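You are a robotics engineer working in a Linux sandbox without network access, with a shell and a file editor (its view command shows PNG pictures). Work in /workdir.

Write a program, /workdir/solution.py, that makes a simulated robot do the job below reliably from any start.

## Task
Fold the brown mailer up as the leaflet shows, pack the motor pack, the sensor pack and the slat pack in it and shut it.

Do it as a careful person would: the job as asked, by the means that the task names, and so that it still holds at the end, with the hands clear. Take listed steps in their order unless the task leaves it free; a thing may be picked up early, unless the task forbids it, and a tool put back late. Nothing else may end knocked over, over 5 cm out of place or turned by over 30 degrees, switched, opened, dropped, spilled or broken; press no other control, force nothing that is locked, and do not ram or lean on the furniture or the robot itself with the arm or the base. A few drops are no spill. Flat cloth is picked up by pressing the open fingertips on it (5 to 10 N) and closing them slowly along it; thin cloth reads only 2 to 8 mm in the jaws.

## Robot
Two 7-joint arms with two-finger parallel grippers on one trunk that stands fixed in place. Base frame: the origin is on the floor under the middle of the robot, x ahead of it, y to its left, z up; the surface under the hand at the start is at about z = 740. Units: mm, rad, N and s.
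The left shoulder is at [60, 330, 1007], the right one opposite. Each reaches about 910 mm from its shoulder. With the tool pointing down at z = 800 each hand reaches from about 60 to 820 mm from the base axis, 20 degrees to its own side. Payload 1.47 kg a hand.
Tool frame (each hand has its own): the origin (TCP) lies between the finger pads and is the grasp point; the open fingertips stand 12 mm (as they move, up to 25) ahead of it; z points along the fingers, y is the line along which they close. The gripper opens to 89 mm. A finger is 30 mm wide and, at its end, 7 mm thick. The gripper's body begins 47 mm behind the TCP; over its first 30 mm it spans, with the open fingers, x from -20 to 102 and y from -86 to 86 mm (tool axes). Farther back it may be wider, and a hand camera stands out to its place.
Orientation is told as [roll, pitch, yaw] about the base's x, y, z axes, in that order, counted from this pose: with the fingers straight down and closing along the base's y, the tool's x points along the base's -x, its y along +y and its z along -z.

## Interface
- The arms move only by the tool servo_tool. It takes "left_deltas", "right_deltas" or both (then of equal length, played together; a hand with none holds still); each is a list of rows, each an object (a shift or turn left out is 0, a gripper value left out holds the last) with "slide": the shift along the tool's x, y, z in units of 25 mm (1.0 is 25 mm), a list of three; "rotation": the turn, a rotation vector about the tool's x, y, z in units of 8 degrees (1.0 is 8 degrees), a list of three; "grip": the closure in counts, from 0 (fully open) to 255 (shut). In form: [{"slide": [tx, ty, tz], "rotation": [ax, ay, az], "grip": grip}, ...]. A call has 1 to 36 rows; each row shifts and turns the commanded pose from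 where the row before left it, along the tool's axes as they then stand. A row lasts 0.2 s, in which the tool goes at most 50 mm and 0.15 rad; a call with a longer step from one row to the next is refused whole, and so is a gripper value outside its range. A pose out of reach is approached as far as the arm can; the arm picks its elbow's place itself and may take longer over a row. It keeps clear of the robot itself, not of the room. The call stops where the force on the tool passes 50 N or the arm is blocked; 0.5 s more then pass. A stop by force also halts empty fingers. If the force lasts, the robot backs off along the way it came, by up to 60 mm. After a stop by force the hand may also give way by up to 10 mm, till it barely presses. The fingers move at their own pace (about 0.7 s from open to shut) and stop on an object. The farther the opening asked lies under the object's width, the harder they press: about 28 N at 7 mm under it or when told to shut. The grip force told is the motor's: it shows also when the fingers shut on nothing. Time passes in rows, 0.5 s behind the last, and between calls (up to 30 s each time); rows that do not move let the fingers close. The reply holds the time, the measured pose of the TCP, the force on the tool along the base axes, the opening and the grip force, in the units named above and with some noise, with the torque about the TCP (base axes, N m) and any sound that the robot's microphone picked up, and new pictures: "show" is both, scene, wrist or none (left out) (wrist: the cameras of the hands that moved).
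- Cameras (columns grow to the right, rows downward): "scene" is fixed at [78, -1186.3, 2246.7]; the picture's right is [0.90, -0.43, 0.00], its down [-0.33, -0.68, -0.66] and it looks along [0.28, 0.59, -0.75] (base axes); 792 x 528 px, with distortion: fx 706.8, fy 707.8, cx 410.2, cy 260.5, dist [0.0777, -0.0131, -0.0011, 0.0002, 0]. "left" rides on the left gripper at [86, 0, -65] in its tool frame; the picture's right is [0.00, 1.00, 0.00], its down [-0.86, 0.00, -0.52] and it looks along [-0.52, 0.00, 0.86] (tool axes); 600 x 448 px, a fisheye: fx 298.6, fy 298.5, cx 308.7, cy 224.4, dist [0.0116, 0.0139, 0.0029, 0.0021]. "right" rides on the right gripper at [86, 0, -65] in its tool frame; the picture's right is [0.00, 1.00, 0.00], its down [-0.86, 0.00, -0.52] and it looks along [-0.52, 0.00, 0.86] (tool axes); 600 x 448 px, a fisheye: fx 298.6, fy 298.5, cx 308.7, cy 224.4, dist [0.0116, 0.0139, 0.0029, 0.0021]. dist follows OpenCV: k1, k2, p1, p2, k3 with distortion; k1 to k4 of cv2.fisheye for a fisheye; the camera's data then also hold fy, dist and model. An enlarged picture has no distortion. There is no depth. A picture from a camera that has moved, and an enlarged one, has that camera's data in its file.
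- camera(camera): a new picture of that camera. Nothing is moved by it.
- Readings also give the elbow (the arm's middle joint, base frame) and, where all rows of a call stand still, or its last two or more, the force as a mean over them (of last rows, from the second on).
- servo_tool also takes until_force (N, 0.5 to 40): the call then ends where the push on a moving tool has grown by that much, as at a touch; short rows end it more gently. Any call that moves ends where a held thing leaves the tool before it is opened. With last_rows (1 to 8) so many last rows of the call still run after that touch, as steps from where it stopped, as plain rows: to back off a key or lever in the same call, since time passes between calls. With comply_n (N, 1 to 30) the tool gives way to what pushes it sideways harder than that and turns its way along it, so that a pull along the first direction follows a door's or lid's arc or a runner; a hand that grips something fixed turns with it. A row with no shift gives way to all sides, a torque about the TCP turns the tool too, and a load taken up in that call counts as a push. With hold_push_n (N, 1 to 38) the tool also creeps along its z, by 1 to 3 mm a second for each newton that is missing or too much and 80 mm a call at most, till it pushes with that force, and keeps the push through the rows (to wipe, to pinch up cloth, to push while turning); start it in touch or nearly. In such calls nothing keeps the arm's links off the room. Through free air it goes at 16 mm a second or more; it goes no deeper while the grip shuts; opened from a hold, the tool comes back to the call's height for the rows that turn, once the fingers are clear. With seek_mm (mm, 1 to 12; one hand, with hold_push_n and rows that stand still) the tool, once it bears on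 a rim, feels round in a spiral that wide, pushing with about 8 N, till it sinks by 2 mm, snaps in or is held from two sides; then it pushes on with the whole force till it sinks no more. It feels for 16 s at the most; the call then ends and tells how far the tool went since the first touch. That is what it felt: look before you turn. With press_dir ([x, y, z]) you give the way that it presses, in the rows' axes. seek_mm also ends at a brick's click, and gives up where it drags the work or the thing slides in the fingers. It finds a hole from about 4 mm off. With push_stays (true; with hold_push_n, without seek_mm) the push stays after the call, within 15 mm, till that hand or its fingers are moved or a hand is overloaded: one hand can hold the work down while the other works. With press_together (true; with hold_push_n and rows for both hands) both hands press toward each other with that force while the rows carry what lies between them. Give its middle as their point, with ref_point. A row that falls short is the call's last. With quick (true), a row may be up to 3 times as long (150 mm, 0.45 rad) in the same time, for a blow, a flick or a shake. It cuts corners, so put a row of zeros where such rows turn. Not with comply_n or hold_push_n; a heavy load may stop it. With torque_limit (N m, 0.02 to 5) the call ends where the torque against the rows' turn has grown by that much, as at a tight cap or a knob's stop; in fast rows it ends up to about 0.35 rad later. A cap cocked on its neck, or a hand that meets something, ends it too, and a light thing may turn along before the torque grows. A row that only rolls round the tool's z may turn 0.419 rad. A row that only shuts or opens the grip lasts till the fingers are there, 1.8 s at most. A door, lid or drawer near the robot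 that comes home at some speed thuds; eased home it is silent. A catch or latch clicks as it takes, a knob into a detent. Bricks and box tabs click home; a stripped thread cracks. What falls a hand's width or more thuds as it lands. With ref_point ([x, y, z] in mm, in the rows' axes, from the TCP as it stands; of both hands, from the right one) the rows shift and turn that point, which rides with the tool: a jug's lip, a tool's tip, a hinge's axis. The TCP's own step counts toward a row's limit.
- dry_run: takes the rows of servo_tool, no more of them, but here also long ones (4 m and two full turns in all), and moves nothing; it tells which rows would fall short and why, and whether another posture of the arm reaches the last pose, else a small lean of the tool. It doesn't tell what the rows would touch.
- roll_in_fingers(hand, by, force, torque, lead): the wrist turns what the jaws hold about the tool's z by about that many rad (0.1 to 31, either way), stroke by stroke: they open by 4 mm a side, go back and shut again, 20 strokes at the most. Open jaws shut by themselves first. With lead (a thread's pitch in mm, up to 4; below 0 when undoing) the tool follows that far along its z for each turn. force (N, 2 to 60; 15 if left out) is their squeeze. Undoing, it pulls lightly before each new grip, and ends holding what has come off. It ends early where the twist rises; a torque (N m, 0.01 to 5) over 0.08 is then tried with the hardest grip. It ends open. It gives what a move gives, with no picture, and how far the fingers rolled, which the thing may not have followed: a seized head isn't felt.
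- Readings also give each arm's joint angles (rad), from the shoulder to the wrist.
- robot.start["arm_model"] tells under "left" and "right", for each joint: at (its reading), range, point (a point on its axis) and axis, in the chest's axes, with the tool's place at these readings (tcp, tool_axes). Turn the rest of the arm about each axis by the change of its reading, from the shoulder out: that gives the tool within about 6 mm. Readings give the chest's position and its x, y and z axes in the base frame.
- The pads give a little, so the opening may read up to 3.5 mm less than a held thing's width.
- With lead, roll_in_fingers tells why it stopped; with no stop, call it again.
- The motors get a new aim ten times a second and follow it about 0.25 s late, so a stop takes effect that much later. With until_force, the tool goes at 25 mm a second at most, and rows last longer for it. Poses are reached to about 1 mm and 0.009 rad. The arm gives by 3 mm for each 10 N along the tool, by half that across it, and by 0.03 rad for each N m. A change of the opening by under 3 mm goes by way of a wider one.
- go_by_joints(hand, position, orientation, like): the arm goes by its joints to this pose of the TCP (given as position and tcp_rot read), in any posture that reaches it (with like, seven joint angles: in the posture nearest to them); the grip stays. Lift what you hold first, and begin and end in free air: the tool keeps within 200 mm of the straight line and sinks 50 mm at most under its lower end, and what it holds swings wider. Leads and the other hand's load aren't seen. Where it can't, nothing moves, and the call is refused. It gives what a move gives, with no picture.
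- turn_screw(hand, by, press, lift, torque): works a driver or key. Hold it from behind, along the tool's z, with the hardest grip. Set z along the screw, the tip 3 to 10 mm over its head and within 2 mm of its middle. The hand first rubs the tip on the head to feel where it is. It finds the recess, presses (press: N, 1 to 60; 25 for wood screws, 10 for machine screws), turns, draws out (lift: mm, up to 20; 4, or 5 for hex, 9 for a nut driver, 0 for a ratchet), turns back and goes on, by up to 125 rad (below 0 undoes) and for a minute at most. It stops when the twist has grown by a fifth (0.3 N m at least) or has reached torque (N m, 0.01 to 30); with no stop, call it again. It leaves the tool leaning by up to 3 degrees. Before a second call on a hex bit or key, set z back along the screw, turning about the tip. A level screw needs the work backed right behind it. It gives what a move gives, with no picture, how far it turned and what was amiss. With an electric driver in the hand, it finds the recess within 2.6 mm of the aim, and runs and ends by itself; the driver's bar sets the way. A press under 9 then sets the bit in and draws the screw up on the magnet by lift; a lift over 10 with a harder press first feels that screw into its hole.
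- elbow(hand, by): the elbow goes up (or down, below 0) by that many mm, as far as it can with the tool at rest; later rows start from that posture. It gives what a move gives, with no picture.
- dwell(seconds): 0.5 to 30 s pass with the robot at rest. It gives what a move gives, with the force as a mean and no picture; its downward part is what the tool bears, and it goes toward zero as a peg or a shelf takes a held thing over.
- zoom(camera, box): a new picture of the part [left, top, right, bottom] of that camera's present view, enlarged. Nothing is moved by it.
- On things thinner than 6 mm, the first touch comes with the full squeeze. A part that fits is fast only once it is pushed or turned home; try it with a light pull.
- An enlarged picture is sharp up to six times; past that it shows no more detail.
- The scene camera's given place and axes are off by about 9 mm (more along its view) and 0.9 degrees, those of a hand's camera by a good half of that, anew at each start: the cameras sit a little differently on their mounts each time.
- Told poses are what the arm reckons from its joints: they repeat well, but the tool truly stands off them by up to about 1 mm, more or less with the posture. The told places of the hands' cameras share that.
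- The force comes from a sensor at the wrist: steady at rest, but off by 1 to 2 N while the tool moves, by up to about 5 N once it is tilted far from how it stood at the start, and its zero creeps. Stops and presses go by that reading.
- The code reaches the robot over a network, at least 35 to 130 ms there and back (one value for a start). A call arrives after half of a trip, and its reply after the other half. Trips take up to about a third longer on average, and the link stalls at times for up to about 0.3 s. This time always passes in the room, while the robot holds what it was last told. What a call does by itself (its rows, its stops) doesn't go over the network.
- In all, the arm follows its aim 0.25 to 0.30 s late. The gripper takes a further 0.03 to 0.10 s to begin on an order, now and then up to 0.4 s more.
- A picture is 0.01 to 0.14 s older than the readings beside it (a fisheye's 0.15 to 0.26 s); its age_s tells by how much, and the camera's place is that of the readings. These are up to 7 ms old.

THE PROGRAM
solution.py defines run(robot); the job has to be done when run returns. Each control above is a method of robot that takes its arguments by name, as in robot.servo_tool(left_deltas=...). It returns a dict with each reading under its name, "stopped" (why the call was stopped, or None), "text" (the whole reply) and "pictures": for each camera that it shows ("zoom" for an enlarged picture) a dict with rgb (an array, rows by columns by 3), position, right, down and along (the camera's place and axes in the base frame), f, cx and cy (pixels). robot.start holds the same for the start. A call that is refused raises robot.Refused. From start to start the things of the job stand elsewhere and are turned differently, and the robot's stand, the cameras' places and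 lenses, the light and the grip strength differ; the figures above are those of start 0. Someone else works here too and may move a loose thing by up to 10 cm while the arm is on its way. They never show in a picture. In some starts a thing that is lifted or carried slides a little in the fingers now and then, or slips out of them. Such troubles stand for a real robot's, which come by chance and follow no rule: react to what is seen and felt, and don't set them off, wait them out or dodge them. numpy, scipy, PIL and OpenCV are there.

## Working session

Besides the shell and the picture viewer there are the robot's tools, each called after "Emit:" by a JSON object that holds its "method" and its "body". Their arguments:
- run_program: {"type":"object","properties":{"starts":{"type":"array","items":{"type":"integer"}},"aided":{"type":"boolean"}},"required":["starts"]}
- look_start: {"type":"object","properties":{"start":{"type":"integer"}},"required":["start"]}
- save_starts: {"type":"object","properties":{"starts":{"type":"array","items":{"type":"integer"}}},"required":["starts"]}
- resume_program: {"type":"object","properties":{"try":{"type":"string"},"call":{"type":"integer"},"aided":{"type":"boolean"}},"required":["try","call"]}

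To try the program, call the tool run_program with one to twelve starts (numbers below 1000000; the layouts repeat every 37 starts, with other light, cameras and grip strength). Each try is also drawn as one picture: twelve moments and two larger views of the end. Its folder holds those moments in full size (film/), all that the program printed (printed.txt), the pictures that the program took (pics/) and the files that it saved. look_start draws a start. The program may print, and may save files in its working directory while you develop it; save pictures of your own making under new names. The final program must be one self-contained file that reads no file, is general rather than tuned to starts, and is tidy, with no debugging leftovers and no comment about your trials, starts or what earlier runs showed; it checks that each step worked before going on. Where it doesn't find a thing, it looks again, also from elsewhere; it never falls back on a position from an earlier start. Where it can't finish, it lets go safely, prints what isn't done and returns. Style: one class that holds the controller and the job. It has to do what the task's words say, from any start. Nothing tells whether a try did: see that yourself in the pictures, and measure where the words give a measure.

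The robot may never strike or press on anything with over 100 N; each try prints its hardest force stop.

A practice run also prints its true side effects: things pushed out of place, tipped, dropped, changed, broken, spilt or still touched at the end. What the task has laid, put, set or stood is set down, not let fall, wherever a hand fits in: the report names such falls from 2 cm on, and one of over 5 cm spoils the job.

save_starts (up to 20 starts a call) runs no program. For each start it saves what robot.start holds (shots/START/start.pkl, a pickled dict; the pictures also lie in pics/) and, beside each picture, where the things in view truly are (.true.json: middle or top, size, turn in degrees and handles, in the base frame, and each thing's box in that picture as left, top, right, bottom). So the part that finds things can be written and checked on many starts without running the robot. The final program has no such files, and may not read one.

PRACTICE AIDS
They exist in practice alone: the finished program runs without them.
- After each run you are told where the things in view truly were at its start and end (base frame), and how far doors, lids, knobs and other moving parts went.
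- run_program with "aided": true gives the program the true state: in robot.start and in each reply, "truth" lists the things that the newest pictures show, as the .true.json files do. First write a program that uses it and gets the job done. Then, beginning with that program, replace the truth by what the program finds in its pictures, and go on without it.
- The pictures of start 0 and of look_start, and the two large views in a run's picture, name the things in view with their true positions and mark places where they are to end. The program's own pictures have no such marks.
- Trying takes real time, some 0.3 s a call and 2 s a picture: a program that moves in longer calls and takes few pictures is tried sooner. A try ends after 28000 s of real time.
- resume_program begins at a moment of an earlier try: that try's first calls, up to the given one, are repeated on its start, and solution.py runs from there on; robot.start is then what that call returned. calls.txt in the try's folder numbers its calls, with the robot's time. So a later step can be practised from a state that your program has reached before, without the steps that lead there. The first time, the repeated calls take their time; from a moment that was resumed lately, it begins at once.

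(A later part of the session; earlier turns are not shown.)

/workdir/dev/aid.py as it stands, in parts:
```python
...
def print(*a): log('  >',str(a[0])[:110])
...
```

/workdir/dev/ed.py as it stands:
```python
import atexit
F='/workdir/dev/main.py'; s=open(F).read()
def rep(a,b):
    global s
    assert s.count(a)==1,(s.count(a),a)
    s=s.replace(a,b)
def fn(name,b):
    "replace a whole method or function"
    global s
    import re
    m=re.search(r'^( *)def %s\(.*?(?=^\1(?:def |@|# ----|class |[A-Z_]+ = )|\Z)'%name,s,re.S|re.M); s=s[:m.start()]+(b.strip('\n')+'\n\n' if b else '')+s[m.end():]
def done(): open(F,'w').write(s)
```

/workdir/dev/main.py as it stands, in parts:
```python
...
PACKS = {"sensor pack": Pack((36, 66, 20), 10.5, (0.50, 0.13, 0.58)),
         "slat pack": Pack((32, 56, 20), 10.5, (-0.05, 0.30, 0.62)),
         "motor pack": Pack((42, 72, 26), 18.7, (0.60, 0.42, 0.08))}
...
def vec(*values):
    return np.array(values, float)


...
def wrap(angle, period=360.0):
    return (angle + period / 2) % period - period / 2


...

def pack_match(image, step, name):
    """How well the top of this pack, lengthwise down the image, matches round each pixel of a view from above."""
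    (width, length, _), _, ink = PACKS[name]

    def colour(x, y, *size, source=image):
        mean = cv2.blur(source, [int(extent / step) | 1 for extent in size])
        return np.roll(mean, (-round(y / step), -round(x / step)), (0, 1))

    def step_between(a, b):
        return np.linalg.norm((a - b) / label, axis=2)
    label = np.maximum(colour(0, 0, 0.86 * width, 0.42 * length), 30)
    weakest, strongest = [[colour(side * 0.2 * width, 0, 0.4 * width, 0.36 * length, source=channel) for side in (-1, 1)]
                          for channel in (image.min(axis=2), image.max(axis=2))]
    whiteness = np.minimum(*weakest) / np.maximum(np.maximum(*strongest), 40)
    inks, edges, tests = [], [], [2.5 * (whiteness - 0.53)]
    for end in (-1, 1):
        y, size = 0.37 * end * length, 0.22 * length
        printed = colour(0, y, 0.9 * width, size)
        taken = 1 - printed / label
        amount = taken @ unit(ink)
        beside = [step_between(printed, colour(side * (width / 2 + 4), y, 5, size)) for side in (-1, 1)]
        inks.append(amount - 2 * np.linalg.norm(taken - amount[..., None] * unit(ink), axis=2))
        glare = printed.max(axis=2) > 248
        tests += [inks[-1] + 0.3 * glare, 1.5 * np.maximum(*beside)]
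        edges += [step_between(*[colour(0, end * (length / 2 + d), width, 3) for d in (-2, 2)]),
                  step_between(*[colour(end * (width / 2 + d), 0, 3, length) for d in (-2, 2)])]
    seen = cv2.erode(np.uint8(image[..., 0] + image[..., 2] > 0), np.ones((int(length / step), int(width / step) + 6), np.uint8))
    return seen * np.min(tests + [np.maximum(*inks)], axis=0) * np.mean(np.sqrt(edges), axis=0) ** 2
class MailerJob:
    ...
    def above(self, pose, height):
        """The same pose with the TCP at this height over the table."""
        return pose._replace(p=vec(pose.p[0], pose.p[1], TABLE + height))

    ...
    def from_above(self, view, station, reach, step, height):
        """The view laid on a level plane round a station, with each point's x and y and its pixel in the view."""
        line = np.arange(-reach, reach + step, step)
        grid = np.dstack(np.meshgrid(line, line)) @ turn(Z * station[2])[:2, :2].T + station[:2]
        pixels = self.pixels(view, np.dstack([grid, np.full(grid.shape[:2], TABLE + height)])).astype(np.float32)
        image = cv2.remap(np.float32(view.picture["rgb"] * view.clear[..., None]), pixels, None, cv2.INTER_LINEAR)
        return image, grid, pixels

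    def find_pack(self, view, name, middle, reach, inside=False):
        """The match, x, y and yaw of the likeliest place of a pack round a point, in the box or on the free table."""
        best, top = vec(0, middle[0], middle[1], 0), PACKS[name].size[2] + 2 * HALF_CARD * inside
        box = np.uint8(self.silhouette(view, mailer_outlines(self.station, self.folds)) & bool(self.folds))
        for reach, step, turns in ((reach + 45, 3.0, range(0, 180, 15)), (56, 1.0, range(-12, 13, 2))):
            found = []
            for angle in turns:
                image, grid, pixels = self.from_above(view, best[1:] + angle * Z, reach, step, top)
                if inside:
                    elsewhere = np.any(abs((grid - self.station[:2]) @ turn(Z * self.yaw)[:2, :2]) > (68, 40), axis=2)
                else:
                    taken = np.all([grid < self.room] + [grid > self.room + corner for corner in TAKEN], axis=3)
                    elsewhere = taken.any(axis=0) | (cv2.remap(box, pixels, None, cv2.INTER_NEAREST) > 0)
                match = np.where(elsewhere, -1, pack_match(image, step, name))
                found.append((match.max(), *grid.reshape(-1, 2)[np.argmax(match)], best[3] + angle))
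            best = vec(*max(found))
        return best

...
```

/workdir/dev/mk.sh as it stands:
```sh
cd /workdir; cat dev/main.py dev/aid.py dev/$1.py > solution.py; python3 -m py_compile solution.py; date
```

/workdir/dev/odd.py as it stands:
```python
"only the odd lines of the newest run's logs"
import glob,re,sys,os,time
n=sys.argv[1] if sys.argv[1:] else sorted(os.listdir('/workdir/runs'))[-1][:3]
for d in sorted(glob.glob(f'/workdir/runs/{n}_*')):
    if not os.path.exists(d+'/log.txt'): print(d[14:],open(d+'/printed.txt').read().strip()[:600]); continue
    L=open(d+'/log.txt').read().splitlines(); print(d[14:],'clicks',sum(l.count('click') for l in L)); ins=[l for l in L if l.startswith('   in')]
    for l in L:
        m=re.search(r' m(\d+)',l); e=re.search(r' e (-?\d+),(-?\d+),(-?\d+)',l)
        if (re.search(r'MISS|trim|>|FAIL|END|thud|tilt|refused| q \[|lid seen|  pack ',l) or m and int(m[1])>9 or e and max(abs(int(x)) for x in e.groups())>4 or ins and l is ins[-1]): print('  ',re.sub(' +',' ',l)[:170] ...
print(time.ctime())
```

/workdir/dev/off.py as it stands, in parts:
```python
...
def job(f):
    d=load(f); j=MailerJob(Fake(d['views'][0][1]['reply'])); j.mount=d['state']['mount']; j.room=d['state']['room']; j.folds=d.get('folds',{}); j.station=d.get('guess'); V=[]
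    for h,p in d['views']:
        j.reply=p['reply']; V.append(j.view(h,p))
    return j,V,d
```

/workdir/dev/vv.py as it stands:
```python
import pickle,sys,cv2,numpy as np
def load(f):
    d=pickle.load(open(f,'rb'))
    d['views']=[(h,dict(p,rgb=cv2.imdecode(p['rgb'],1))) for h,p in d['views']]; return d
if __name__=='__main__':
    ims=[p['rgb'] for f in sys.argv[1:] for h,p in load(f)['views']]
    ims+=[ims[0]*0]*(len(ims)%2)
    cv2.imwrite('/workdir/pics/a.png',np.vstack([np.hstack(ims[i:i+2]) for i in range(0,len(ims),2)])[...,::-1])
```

```bash
cd /workdir && python3 dev/odd.py 060 | cut -c1-170 | sed -n '90,130p'; grep -h "^   in" runs/060_start3{90,75,99}/log.txt; grep -h "^raise_wal\|^bw\|^fw" runs/060_*/log.txt | grep -o " l=[0-9-]*" | tr '\n' ' '; ls runs/060_start390 | tr '\n' ' '; cat dev/crop.py dev/off.py
```

```text
060_start404 clicks 4
   trim_back #165 m3 454,-113,91 bw=89 
    in -46,51,4 match 27,31,27 |-46,7,13,-1 |51,5,13,1 |3,8,16,0
    crease_flap l #406 e 1,-6,14 F 3,-4,20 q [0.3 0.4 0.7]
    lid seen 93
   END 945.4 
060_start405 clicks 4
    look_round l #1 e 0,0,-1 F 0,0,0 q [ 3.1 -2. -2.3]
    look_round l #2 e 0,0,0 F 0,0,0 q [ 3.1 -2. -2.3]
   trim_back #155 m3 454,-114,90 bw=90 rbe=90 
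    in -46,50,3 match 28,34,25 |-46,7,13,-1 |50,6,13,2 |3,5,16,0
    lid seen 93
   END 912.1 
060_start406 clicks 2
   trim_back #155 m3 455,-121,91 bw=91 rbe=90 rfe=90 
    in -47,49,2 match 22,30,33 |-47,4,13,-1 |49,4,13,1 |2,4,16,0
    crease_flap l #401 e 0,-6,14 F 4,-4,21 q [0.3 0.4 0.7]
    lid seen 93
   END 931.6 
Thu Dec 24 01:39:31 2026
   in  match 0,0,0 |304,34,10,0 |394,35,10,-1 |198,-4,13,0
   in -25 match 22,0,0 |-24,7,13,0 |394,37,10,-1 |198,-3,13,0
   in -46 match 24,0,0 |-46,7,13,0 |394,37,10,-1 |198,-3,13,0
   in -46,23 match 21,6,0 |-46,7,13,0 |24,6,13,0 |198,-3,13,0
   in -46 match 23,4,0 |-46,7,13,0 |48,6,13,0 |198,-5,13,0
   in -46,51 match 22,5,-1 |-46,7,13,0 |48,6,13,0 |198,-5,13,0
   in -49,55,2 match 20,5,17 |-49,7,13,-3 |53,6,13,2 |3,6,16,0
   in  match 0,0,0 |302,35,10,0 |393,35,10,0 |198,-5,13,0
   in -25 match 23,0,0 |-25,6,13,0 |394,35,10,0 |199,-5,13,0
   in -45 match 22,0,0 |-45,6,13,0 |394,35,10,0 |199,-5,13,0
   in -45 match 23,0,-1 |-45,6,13,0 |385,112,10,0 |199,-5,13,0
   in -45,24 match 23,7,-1 |-45,6,13,0 |24,3,13,0 |199,-5,13,0
   in -45,52 match 23,7,0 |-45,6,13,0 |48,2,13,0 |199,-5,13,0
   in -45,56,5 match 24,6,13 |-45,6,13,0 |52,3,13,2 |5,4,16,0
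   in  match 0,0,0 |399,34,10,0 |488,32,10,0 |292,-8,13,0
   in -25 match 29,0,0 |-25,6,13,0 |488,34,10,0 |293,-7,13,0
   in -45 match 31,0,0 |-45,6,13,0 |488,34,10,0 |293,-7,13,0
   in -45,26 match 32,33,-1 |-45,6,13,0 |26,5,13,0 |293,-7,13,0
   in -45,47 match 31,33,0 |-46,6,13,0 |46,5,13,0 |292,-7,13,0
   in -49,52,2 match 26,34,17 |-51,6,13,-3 |51,5,13,4 |1,5,16,0
calls.txt film film.png log.txt pics printed.txt solution.py v018_end.pkl v060_end.pkl v064_lay_blank.pkl v072_lay_blank.pkl v081_lay_blank.pkl v097_raise_walls.pkl v110_bw.pkl v126_end.pkl v126_fw.pkl v137_turn_round.pkl v149_rfe.pkl v163_trim_back_wall.pkl v175_end.pkl v175_lfe.pkl v188_low.pkl v203_lock.pkl v210_low.pkl v219_fold_side_walls.pkl v232_row.pkl v247_lock.pkl v254_end.pkl v254_row.pkl v262_end.pkl v262_slide_box.pkl v266_packs_inside.pkl v270_inside.pkl v288_packs_inside.pkl v292_inside.pkl v302_packs_inside.pkl v306_inside.pkl v324_packs_inside.pkl v328_inside.pkl v338_packs_inside.pkl v342_inside.pkl v345_packsl.pkl v348_packsl.pkl v351_packsl.pkl v354_packsl.pkl v357_packsl.pkl v362_packs_inside.pkl v366_inside.pkl v384_packs_inside.pkl v388_end.pkl v388_inside.pkl v404_rlw.pkl v420_llw.pkl v431_end.pkl v431_tf.pkl v441_l.pkl v452_l.pkl v461_shut_lid.pkl v465_end.pkl v465_lidcheck.pkl "crop.py pkl... -> enlarged crops round the mailer"
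import sys,cv2,numpy as np
sys.path.insert(0,'/workdir/dev')
from vv import load
import main as M
ims=[]
for f in sys.argv[1:]:
    d=load(f); st=d['true'] if d.get('true') is not None else d['state']['station']
    for h,p in d['views']:
        c=M.project(p,d['state']['mount'][h],M.vec(st[0],st[1],775)).astype(int)
        im=cv2.copyMakeBorder(p['rgb'],200,200,200,200,0)[c[1]+200-90:c[1]+200+90,c[0]+200-120:c[0]+200+120]
        ims.append(cv2.resize(im,None,fx=2.6,fy=2.6,interpolation=cv2.INTER_CUBIC))
    print(f[-16:],{k:round(v) for k,v in d['angles'].items()})
ims+=[ims[0]*0]*(len(ims)%2)
cv2.imwrite('/workdir/pics/a.png',np.vstack([np.hstack(ims[i:i+2]) for i in range(0,len(ims),2)])[...,::-1])
import sys; sys.path.insert(0,'/workdir/dev')
from main import *
from vv import load
np.set_printoptions(precision=2,suppress=True,linewidth=200)
class Fake:
    def __init__(s,r): s.start=r
def job(f):
    d=load(f); j=MailerJob(Fake(d['views'][0][1]['reply'])); j.mount=d['state']['mount']; j.room=d['state']['room']; j.folds=d.get('folds',{}); j.station=d.get('guess'); V=[]
    for h,p in d['views']:
        j.reply=p['reply']; V.append(j.view(h,p))
    return j,V,d
```

```bash
cd /workdir && python3 dev/crop.py runs/060_start390/v342_inside.pkl runs/060_start390/v388_inside.pkl $(ls runs/060_start375/*_inside.pkl | grep -v packs_ | tail -1) $(ls runs/060_start399/*_inside.pkl | grep -v packs_| tail -1) >/dev/null
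```

```text
(no output)
```

View /workdir/pics/a.png

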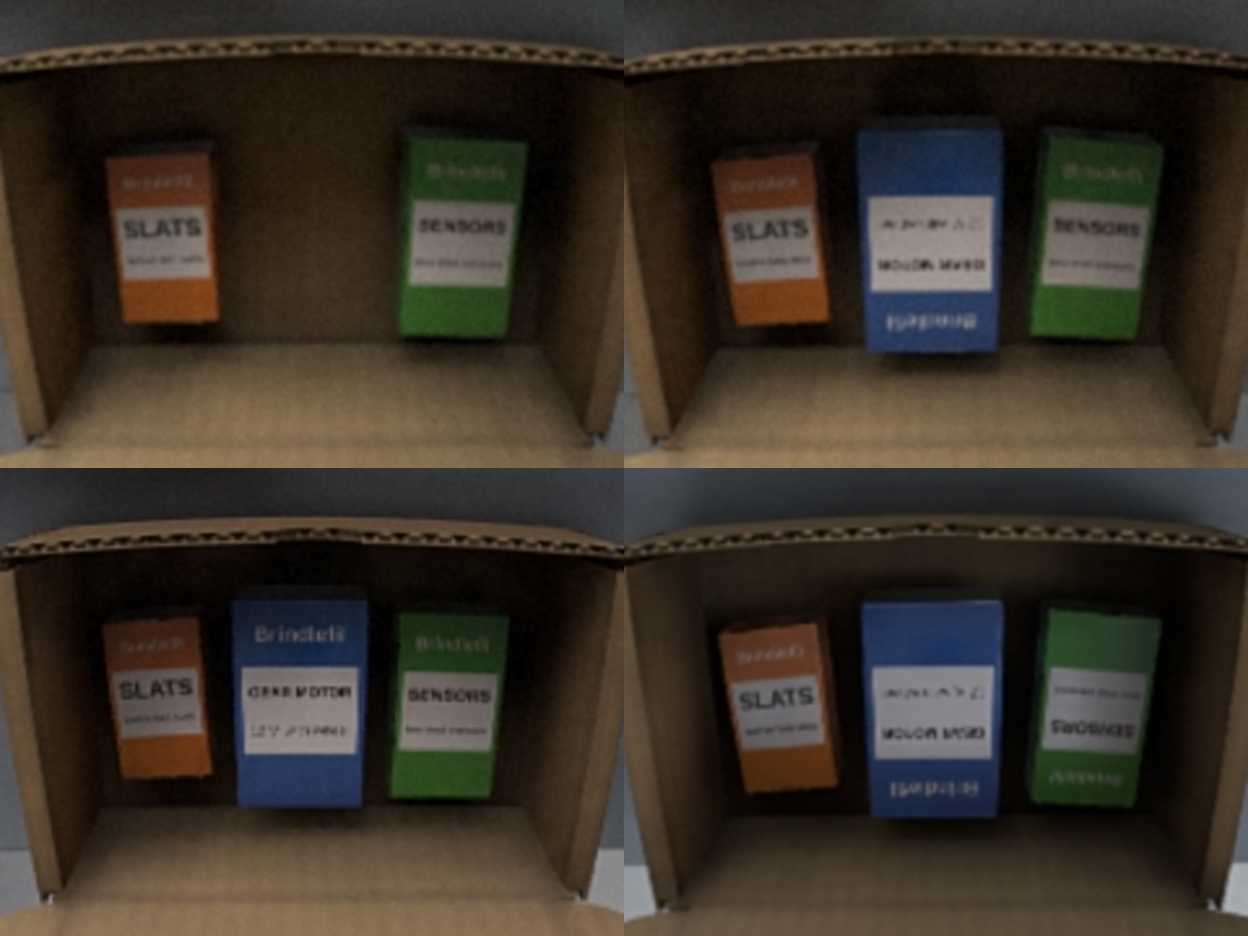

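```bash
cd /workdir && for s in 390 399 400 403 405 406; do n=$(ls runs/060_start$s/*_inside.pkl | grep -v packs_ | tail -1 | grep -o 'v[0-9]*' | tr -d v); echo $s $n; awk -v n=$n 'NR>=n-13 && NR<=n-8' runs/060_start$s/calls.txt | cut -c1-150; done; head -3 runs/060_start390/calls.txt | cut -c1-300
```

```text
390 388
375 767.0 s servo_tool
376 770.0 s servo_tool
377 774.0 s servo_tool
378 775.0 s servo_tool
379 776.0 s servo_tool
380 777.8 s servo_tool
399 386
373 750.5 s servo_tool
374 753.5 s servo_tool
375 757.3 s servo_tool
376 758.3 s servo_tool
377 759.4 s servo_tool
378 761.2 s servo_tool
400 374
361 729.3 s servo_tool
362 732.1 s servo_tool
363 736.0 s servo_tool
364 737.0 s servo_tool
365 738.0 s servo_tool
366 739.8 s servo_tool
403 359
346 708.1 s servo_tool
347 710.9 s servo_tool
348 714.8 s servo_tool
349 715.8 s servo_tool
350 716.7 s servo_tool
351 719.3 s servo_tool
405 358
345 704.2 s servo_tool
346 707.0 s servo_tool
347 711.0 s servo_tool
348 712.0 s servo_tool
349 713.0 s servo_tool
350 714.8 s servo_tool
406 363
350 722.9 s servo_tool
351 725.8 s servo_tool
352 729.8 s servo_tool
353 730.8 s servo_tool
354 731.8 s servo_tool
355 733.6 s servo_tool
1 8.1 s servo_tool
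2 10.0 s servo_tool
3 11.7 s go_by_joints
```

```bash
cd /workdir && python3 - <<'E'
import pickle,glob,numpy as np,sys
np.set_printoptions(precision=1,suppress=True,linewidth=200)
S=sorted(int(p.split('/')[1]) for p in glob.glob('shots/*/start.pkl'))
for s in S:
    d=pickle.load(open(f'shots/{s}/start.pkl','rb'))
    L,R=[np.array(d[h+'_joint angles']) for h in('left','right')]
    if s in(0,32,35,28,65,102) or max(abs(L[0]),abs(R[0]),abs(L[2]),abs(R[2]))>1.8: print(s,s%37,L,np.array(d['left_position']).astype(int),R,np.array(d['right_position']).astype(int))
sys.path.insert(0,'dev')
from vv import load
for f in sorted(glob.glob('runs/060_start402/v*.pkl'))[:12]:
    d=pickle.load(open(f,'rb'))
    if 'views' in d: r=d['views'][0][1]['reply']; print(f[-22:],np.array(r['left_joint angles']),np.array(r['left_elbow']).astype(int),np.array(r['left_position']).astype(int),d['true'])
E
sed -n 1,14p runs/060_start402/log.txt | cut -c1-100
```

```text
0 0 [ 0.1  0.1  0.4  1.9 -0.   1.1 -2.6] [494  92 978] [ 1.4 -0.6 -0.8  2.2 -0.4  1.4 -2.4] [ 411 -211 1035]
5 5 [ 1.1 -0.4 -0.4  2.1 -0.1  1.4 -2.4] [ 373  119 1070] [ 1.9 -0.6 -1.5  1.8 -0.6  1.4 -2.7] [ 551 -314 1023]
7 7 [ 0.6 -0.2  0.1  1.9  0.   1.4 -2.4] [ 388   47 1082] [-1.5  0.8  1.8  2.  -0.8  1.4 -2.6] [ 505 -359  978]
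13 13 [ 1.7 -0.4 -1.3  2.  -0.4  1.3 -2.5] [491 210 997] [ 2.  -0.7 -1.6  1.7 -0.7  1.5 -2.6] [ 579 -299 1009]
28 28 [ 1.1 -0.5 -0.6  2.1 -0.3  1.5 -2.5] [ 408  216 1082] [ 0.5 -0.   0.1  2.   0.   1.2 -2.6] [ 454  -81 1008]
32 32 [ 0.4  0.1  0.2  1.6 -0.   1.4 -2.5] [ 462   17 1066] [ 1.2 -0.7 -1.   2.2 -0.6  1.4 -2.7] [ 441 -364  990]
33 33 [ 2.1 -0.6 -1.6  1.8 -0.6  1.4 -2.6] [ 566  248 1002] [ 1.5 -0.5 -0.9  2.  -0.3  1.4 -2.4] [ 428 -174 1057]
35 35 [ 0.8 -0.3 -0.1  2.1 -0.   1.4 -2.5] [ 376  107 1067] [ 1.7 -0.7 -1.   2.  -0.6  1.6 -2.3] [ 447 -236 1064]
65 28 [ 0.8 -0.5 -0.4  2.2 -0.2  1.5 -2.7] [ 387  252 1082] [ 0.4 -0.   0.1  2.   0.   1.2 -2.6] [453 -91 997]
102 28 [ 0.7 -0.4 -0.3  2.2 -0.1  1.3 -2.7] [ 409  214 1036] [ 1.5 -0.3 -0.9  2.  -0.2  1.3 -2.5] [ 441 -138 1046]
402/v069_lay_blank.pkl [ 0.6  0.4  0.   1.2 -0.   1.5  0.6] [ 203  233 1249] [ 547  -12 1055] [ 526.2 -247.2 -114.5]
402/v078_lay_blank.pkl [ 0.7  0.2 -0.2  1.6  0.   1.4  0.5] [ 139  275 1287] [ 507   58 1054] [ 427.7 -165.3  -92.2]
2/v095_raise_walls.pkl [ 0.5  0.2  0.1  1.6 -0.   1.4  0.6] [ 145  279 1286] [ 505   51 1054] [ 428. -164.  -92.]
0_start402/v108_bw.pkl [ 0.4  0.1  0.2  1.6 -0.   1.4  0.6] [ 138  287 1291] [ 495   53 1054] [ 429. -166.  -93.]
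0_start402/v121_fw.pkl [ 0.5  0.1  0.1  1.7 -0.   1.4  0.6] [ 119  293 1296] [ 472   52 1055] [ 429.1 -167.9  -92.8]
0_start402/v134_fw.pkl [ 0.4  0.1  0.2  1.7 -0.   1.4  0.6] [ 120  292 1295] [ 472   48 1055] [ 429.1 -168.9  -92.8]
0_start402/v150_fw.pkl [ 0.4  0.1  0.2  1.7 -0.   1.4  0.6] [ 122  291 1295] [ 474   48 1053] [ 436. -171.  -96.]
02/v161_turn_round.pkl [ 0.4  0.   0.2  1.8 -0.   1.4  0.6] [ 112  297 1298] [ 465   55 1055] [ 454.  -165.    90.8]
_start402/v173_rfe.pkl [ 0.6  0.  -0.   1.8 -0.   1.4  0.6] [ 108  297 1298] [ 458   53 1055] [ 454.  -164.7   90.7]
  look_round l #1 e 1,0,0 F 0,0,0 q [ 0.6  0.  -2.6] right hand out of reach, approached as far as t
  look_round r #1 e -45,-142,9 F 0,0,0 q [-2.5  0.5  3.1] right hand out of reach, approached as far
  > Drawing back: a move ended early (out of reach).
  back_off r #3 e 0,0,0 F 0,0,0 q [-2.5  0.5  3.1]
  look_round l #7 e -4,-24,156 F 0,0,0 q [ 0.6  0.  -2.5] right hand out of reach, approached as far
  look_round r #7 e -57,-179,170 F 0,0,0 q [-2.6  0.4  3.1] right hand out of reach, approached as f
  > Drawing back: a move ended early (out of reach).
  back_off l #8 e -1,0,-73 F 0,0,0 q [ 0.6  0.  -2.5] left hand out of reach, approached as far as t
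  back_off r #10 e 0,0,-83 F 0,0,0 q [-2.6  0.4  3.1] right hand out of reach, approached as far as 
  back_off r #11 e 0,0,0 F 0,0,0 q [-2.8  0.5  2.9]
look_round() #22 room 354,240
park_packs() #65 room 354,240
lay_blank #69  m2 526,-247,-114    
lay_blank #78  m2 428,-165,-92    
```

```bash
cd /workdir && cat dev/mock.py | head -90; grep -h "^fw " runs/0{55,59,60}_*/log.txt | awk '{print $(NF>4?4:4)}' | tr '\n' ' '; grep -l "near the robot" runs/0[3-6]*/log.txt
```

```text
"""kinematic dry run of the whole plan: reach, j7, hand-hand, hand-room, hand-mailer in flights"""
import sys,pickle,importlib.util,os
import check
from check import np,vec,turn,Z,Rotation,TOOL_DOWN,Pose,ik,dist,gp
os.chdir('/tmp'); open('log.txt','w')
spec=importlib.util.spec_from_file_location('sol','/workdir/solution.py'); S=importlib.util.module_from_spec(spec); spec.loader.exec_module(S)
class Rob:
    class Refused(Exception): pass
    def __init__(s,n):
        s.start=pickle.load(open(f'/workdir/shots/{n}/start.pkl','rb')); s.r={k:v for k,v in s.start.items() if k!='pictures'}; s.r.update(stopped=None,text=''); s.worst={}
    def pose(s,h): return Pose(vec(*s.r[h+'_position']),Rotation.from_euler('xyz',s.r[h+'_tcp_rot']).as_matrix()@TOOL_DOWN,s.r[h+'_opening'])
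    def note(s,k,v,lim,x=''):
        if v<lim and v<s.worst.get(k,(1e9,))[0]: s.worst[k]=(round(v,1),x)
    def servo_tool(s,**a):
        f=sys._getframe(1); st=[]
        while f: st.append(f.f_code.co_name); f=f.f_back
        who=[n for n in st if n not in('f','send','play','move','fly','press','rise','together','touch','look','hold','grip','call')][0]
        H=[h for h in('left','right') if h+'_deltas' in a]; j=s.job
        for i in range(len(a[H[0]+'_deltas'])):
            for h in H:
                r=a[h+'_deltas'][i]; p=s.pose(h); assert np.linalg.norm(r['slide'])<=2 and np.linalg.norm(r['rotation'])*8<8.59,(who,r)
                s.r[h+'_position']=p.p+p.R@r['slide']*25; s.r[h+'_tcp_rot']=Rotation.from_matrix(p.R@turn(vec(*r['rotation'])*8)@TOOL_DOWN).as_euler('xyz'); s.r[h+'_opening']=88.8*(1-r['grip']/255)
            s.r['clock']=round(s.r['clock']+.2,1)
            if i%2 and i<len(a[H[0]+'_deltas'])-1: continue
            k=(who,)
            s.note(k+('hands',),dist(s.pose('left'),gp(s.pose('right')),())[0],20)
            for h in H:
                p=s.pose(h); q,e=ik(h,p); s.note(k+(h,'reach'),-e,-2,((p.p-j.origin)@turn(Z*j.yaw)).round()); s.note(k+(h,'j7'),3.14-abs(q[6]),.2)
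                if j.room is not None:
                    G=gp(p)-vec(*j.room,740)
                    for n,lo,hi in(('basket',(0,-1100,0),(520,-765,85)),('shirt',(178,-245,0),(418,-25,42)),('leaflet',(528,-1100,0),(630,-505,350)),('pack',(44,-71,0),(116,-29,26))):
                        if n!='pack' or not {'park_packs','fill_box','fold_wings_and_flap','shut_lid'}&set(st): s.note(k+(h,n),np.maximum(lo-G,G-hi).max(1).min(),12)
                if ('fly' in st or 'look' in st):
                    d=dist(p,np.vstack(S.mailer_outlines(j.station,j.folds)),()); s.note(k+(h,'mailer'),d[0],1.5,d[1])
        s.r['clock']+=.6
        return dict(s.r)
    def dwell(s,seconds): s.r['clock']+=seconds; return dict(s.r)
    def camera(s,camera): return dict(pictures=s.start['pictures'],text='')
class Dry(S.Aid):
    last=None; keep=lambda *a,**k:0; loud=1e9; inside={}; step=''
    def find_mailer(s,views,guess,folds,turns):
        r=(s.first if s.room is None else guess),folds,0.03; return r
    def survey(s,goal=(),*a,**k):
        s.folds.update(goal); return S.MailerJob.survey(s,goal,*a,**k)
    def fit(s,v,st,f,**k): return st,{**f,"lid":90}
    def view(s,*a): return None
    def straighten(s,h): pass
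    held={}
    def pinches(s,h,n=None): return s.aim[h].opening==0 and s.held.get(h)
    def lid_angle(s): s.mismatch=lambda *a:-a[2]['lid']; return S.MailerJob.lid_angle(s)
    def find_corner(s,v): return vec(197,285)+s.d
    def find_pack(s,v,name,*a,**k): return vec(.2*(not k or np.hypot(*(s.P[name]-s.station)[:2])<80),*s.P[name])
    def grip(s,h,o):
        s.held[h]=o==0; r=super().grip(h,o); return r+7.5 if sys._getframe(1).f_code.co_name=='pick' else r
    def push_aside(s,name,x,side):
        super().push_aside(name,x,side); s.P[name]=s.P[name]+(0,20*side,0)
    def set_down(s,name,pose,*a):
        s.P[name]=vec(*pose.p[:2],90); return super().set_down(name,pose,*a)
if __name__=='__main__':
  for arg in sys.argv[1:]:
    dx,dy,x,y,yaw=eval(arg); r=Rob(0); j=r.job=Dry(r); j.d=vec(dx,dy); j.first=vec(x,y,yaw)
    j.P={'motor pack':vec(430+dx,dy-60,10),'sensor pack':vec(450+dx,dy+100,60),'slat pack':vec(430+dx,dy+200,120)}
    j.go(); print(arg,'%.0f s'%r.r['clock'],j.robot.n,'calls')
    for k,v in r.worst.items(): print('  ',*k,*v)
  print(*[l for l in open('log.txt') if 'FAIL' in l or '>' in l])
445,-129,-96 439,-141,-92 443,-131,-95 442,-131,-96 448,-164,-100 487,-165,-95 445,-131,-97 445,-128,-97 443,-167,-97 497,-134,-92 445,-132,-95 450,-212,-104 453,-124,-91 502,-163,-99 444,-129,-95 448,-213,-102 448,-211,-104 439,-135,-94 505,-165,-98 438,-133,-93 494,-140,-93 497,-129,-94 445,-130,-97 449,-127,-91 501,-161,-99 444,-130,-96 447,-212,-103 490,-138,-93 443,-131,-93 449,-125,-91 442,-131,-96 m6,6,5,4 m6,7,6,4 436,-171,-96 439,-135,-93 442,-129,-95 439,-138,-93 438,-136,-94 runs/060_start402/log.txt
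```

```bash
cd /workdir && grep -B2 -A2 "pack slipped" runs/0[5-6]*/log.txt | cut -c6-150 | grep -v "packs_ins"; ls -d runs/056*; cat runs/056*/log.txt | cut -c1-140 | tail -12; cat dev/rs.py
```

```text
053_start22/log.txt-   in  match 18,15,23,9,29,2 |194,-6,13,0 |299,34,10,0 |389,32,10,0
053_start22/log.txt-  set_down l #284 e -1,1,0 F 0,0,0 q [ 0.9 -0.2  0.6] stopped in row 7 (left hand): the held thing left the tool; the command
053_start22/log.txt:  > Drawing back: the motor pack slipped out of the jaws.
053_start22/log.txt-   in  match 20,4,24,13,29,4 |114,-14,13,0 |299,34,10,0 |389,32,10,0

054_start25/log.txt-    777.3 heard: thud
054_start25/log.txt-  set_down l #365 lost row 15 (left hand): 23.2 88.8
054_start25/log.txt:  > Drawing back: the slat pack slipped out of the jaws.
054_start25/log.txt-   in -47 match 13,13,33,13,17,1 |-46,6,13,0 |140,-15,10,-1 |298,-4,13,0

054_start25/log.txt-put_in #390  m3 481,-15,90    
054_start25/log.txt-  set_down l #397 lost row 10 (left hand): 23.2 88.8
054_start25/log.txt:  > Drawing back: the slat pack slipped out of the jaws.
054_start25/log.txt-   in -47 match 12,13,33,3,16,0 |-46,6,13,0 |121,-13,10,0 |354,-5,13,0

055_start381/log.txt-  > Drawing back: the jaws did not close on the sensor pack.
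055_start381/log.txt-  set_down l #62 lost row 7 (left hand):  33.3 88.8
055_start381/log.txt:  > Drawing back: the motor pack slipped out of the jaws.
055_start381/log.txt-park_packs() #80 room 358,240
055_start381/log.txt-lay_blank #84  m3 455,-309,-88    

060_start374/log.txt-   in  match 0,0,0 |298,37,10,0 |389,37,10,0 |194,-4,13,0
060_start374/log.txt-  set_down l #281 lost row 12 (left hand): 26.8 88.9
060_start374/log.txt:  > Drawing back: the sensor pack slipped out of the jaws.
060_start374/log.txt-   in -3 match 17,0,0 |-3,-10,13,0 |389,37,10,0 |194,-4,13,0
runs/056_start370
runs/056_start378
E held 42.0 open 50.4 pre 0,0,0 moved 0,0,0 reach 27.4
  test l #13 lost row 8 (left hand):  32.8 88.8
A held 32.8 open 37.7 pre 1,0,0 moved 0,0,0 reach 351.8
A held 32.8 open 37.7 pre 0,0,0 moved 0,0,0 reach 351.8
B held 32.8 open 37.9 pre 0,0,0 moved 0,0,0 reach 351.8
B held 33.2 open 37.9 pre 0,0,0 moved 0,1,0 reach 355.8
C held 33.2 open 37.9 pre 0,0,0 moved 0,0,0 reach 354.8
C held 33.2 open 38.4 pre 0,0,0 moved 0,1,0 reach 355.8
D held 33.2 open 36.4 pre 0,0,0 moved 0,0,0 reach 355.8
D held 33.2 open 36.4 pre 1,0,0 moved 0,0,0 reach 355.6
E held 33.2 open 41.2 pre 0,0,0 moved 0,0,0 reach 355.6
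E held 33.2 open 41.2 pre 0,0,0 moved 0,0,0 reach 355.6
"""rs.py (run call 'code;code;...')... [extra python file] -> solution.py resuming after those calls; 'name+' = that task and the rest"""
import sys,pickle,os,glob,numpy as np
A=sys.argv[1:]; extra=open(A.pop()).read() if len(A)%3 else 'class A(Aid): pass\n'
D=[(pickle.load(open(glob.glob(f'/workdir/runs/{run}/v{int(call):03d}_*.pkl')[0],'rb'))['state'],code) for run,call,code in zip(A[::3],A[1::3],A[2::3])]
open('/workdir/dev/t2.py','w').write(extra+f'''
def run(robot):
    j=A(robot); d,code=min(pickle.loads({pickle.dumps(D)!r}),key=lambda d:sum(np.linalg.norm(d[0]['aim'][h][0]-j.aim[h].p) for h in BOTH))
    j.robot.n=d.pop('n'); j.__dict__.update(d); j.aim={{h:Pose(*p) for h,p in j.aim.items()}}
    C=code.split(';'); N=[f.__name__ for _,f in j.tasks()]
    if C[-1][-1]=='+': C=C[:-1]+[n+'()' for n in N[N.index(C[-1][:-1]):]]
    j.go(*C)
''')
os.system('sh /workdir/dev/mk.sh t2')
```

```bash
cd /workdir && cat > /tmp/a.py <<'E'
import sys,glob; sys.path.insert(0,'/workdir/dev')
from off import *
for run in ('390','375','382','399','404'):
    f=sorted(g for g in glob.glob(f'runs/060_start{run}/*_inside.pkl') if 'packs_' not in g)[-1]
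    j,V,d=job(f); t=d['T']['slat pack']
    im,grid,_=j.from_above(V[0],vec(*t['centre'][:2],t['yaw']),56,1.0,22.8)
    c=lambda x,y,w,h: im[56+y-h//2:57+y+h//2,56+x-w//2:57+x+w//2].mean((0,1))
    L=c(0,0,27,23)
    print(run,'label',L.round(),*[(1-c(0,e*21,28,12)/L).round(2) for e in(-1,1)],c(0,21,28,12).round(),'side',c(20,21,5,12).round(),c(-20,21,5,12).round())
E
python3 /tmp/a.py
```

```text
390 label [106.  97.  91.] [-0.04  0.39  0.74] [0.3  0.56 0.71] [74. 43. 26.] side [11.  6.  4.] [12.  6.  3.]
375 label [87. 78. 75.] [-0.06  0.38  0.74] [0.29 0.56 0.7 ] [62. 35. 23.] side [5. 3. 2.] [5. 2. 1.]
382 label [96. 85. 81.] [-0.07  0.37  0.73] [0.25 0.53 0.7 ] [71. 39. 24.] side [25. 12.  7.] [15.  8.  3.]
399 label [96. 91. 92.] [0.15 0.52 0.81] [0.07 0.38 0.57] [89. 57. 39.] side [19. 10.  6.] [13.  9.  5.]
404 label [159. 143. 137.] [0.05 0.46 0.8 ] [0.11 0.46 0.72] [141.  77.  38.] side [38. 28. 20.] [36. 25. 15.]
```

```bash
cd /workdir/dev && python3 - <<'E'
from ed import *
rep('''def pack_match(image, step, name):
    """How well the top of this pack, lengthwise down the image, matches round each pixel of a view from above."""''',
'''def pack_match(image, step, name, shade):
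    """How well the top of this pack, lengthwise down the image, matches round each pixel of a view from above.

    One end of the pack may get this much less light than its label.
    """''')
rep('''        taken = 1 - printed / label
''','''        light = np.clip((printed / label).max(axis=2, keepdims=True) / (1 - min(ink)), 1 - shade, 1)
        taken = 1 - printed / label / light
''')
rep("pack_match(image, step, name))","pack_match(image, step, name, 0.35 * inside))")
done()
E
cd /workdir; cat > dev/ins.py <<'E'
import sys,glob; sys.path.insert(0,'/workdir/dev')
from off import *
from multiprocessing import Pool
def one(f):
    j,V,d=job(f); out=[]
    for n in PACKS:
        r=j.find_pack(V[0],n,j.station,80,True); t=vec(*d['T'][n]['centre'][:2])
        out.append((n,np.hypot(*(t-j.station[:2]))<85,r[0],*(r[1:3]-t),wrap(r[3]-d['T'][n]['yaw'],180)))
    return out
F=[g for g in glob.glob('runs/'+sys.argv[1]+'*/*_inside.pkl') if 'packs_' not in g]
R=sum(Pool(8).map(one,F),[])
for n in PACKS:
    a=np.array([r[2:] for r in R if r[0]==n and r[1]]); b=np.array([r[2] for r in R if r[0]==n and not r[1]])
    print(n,len(a),'present min',np.sort(a[:,0])[:3],'absent max',np.sort(b)[-3:]*10,'err mean',a[:,1:].mean(0),'max',abs(a[:,1:]).max(0))
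E
nproc; OMP_NUM_THREADS=1 python3 dev/ins.py 060
```

```text
2
sensor pack 62 present min [0.18 0.19 0.2 ] absent max [0.01 0.01 0.02] err mean [0.33 0.1  0.15] max [2.45 2.16 6.  ]
slat pack 37 present min [0.24 0.3  0.33] absent max [0.09 0.1  0.12] err mean [ 0.15 -0.17  0.03] max [2.29 1.8  2.  ]
motor pack 12 present min [0.28 0.34 0.34] absent max [0.07 0.09 0.29] err mean [ 0.13 -0.1   0.  ] max [1.28 1.59 0.  ]
```

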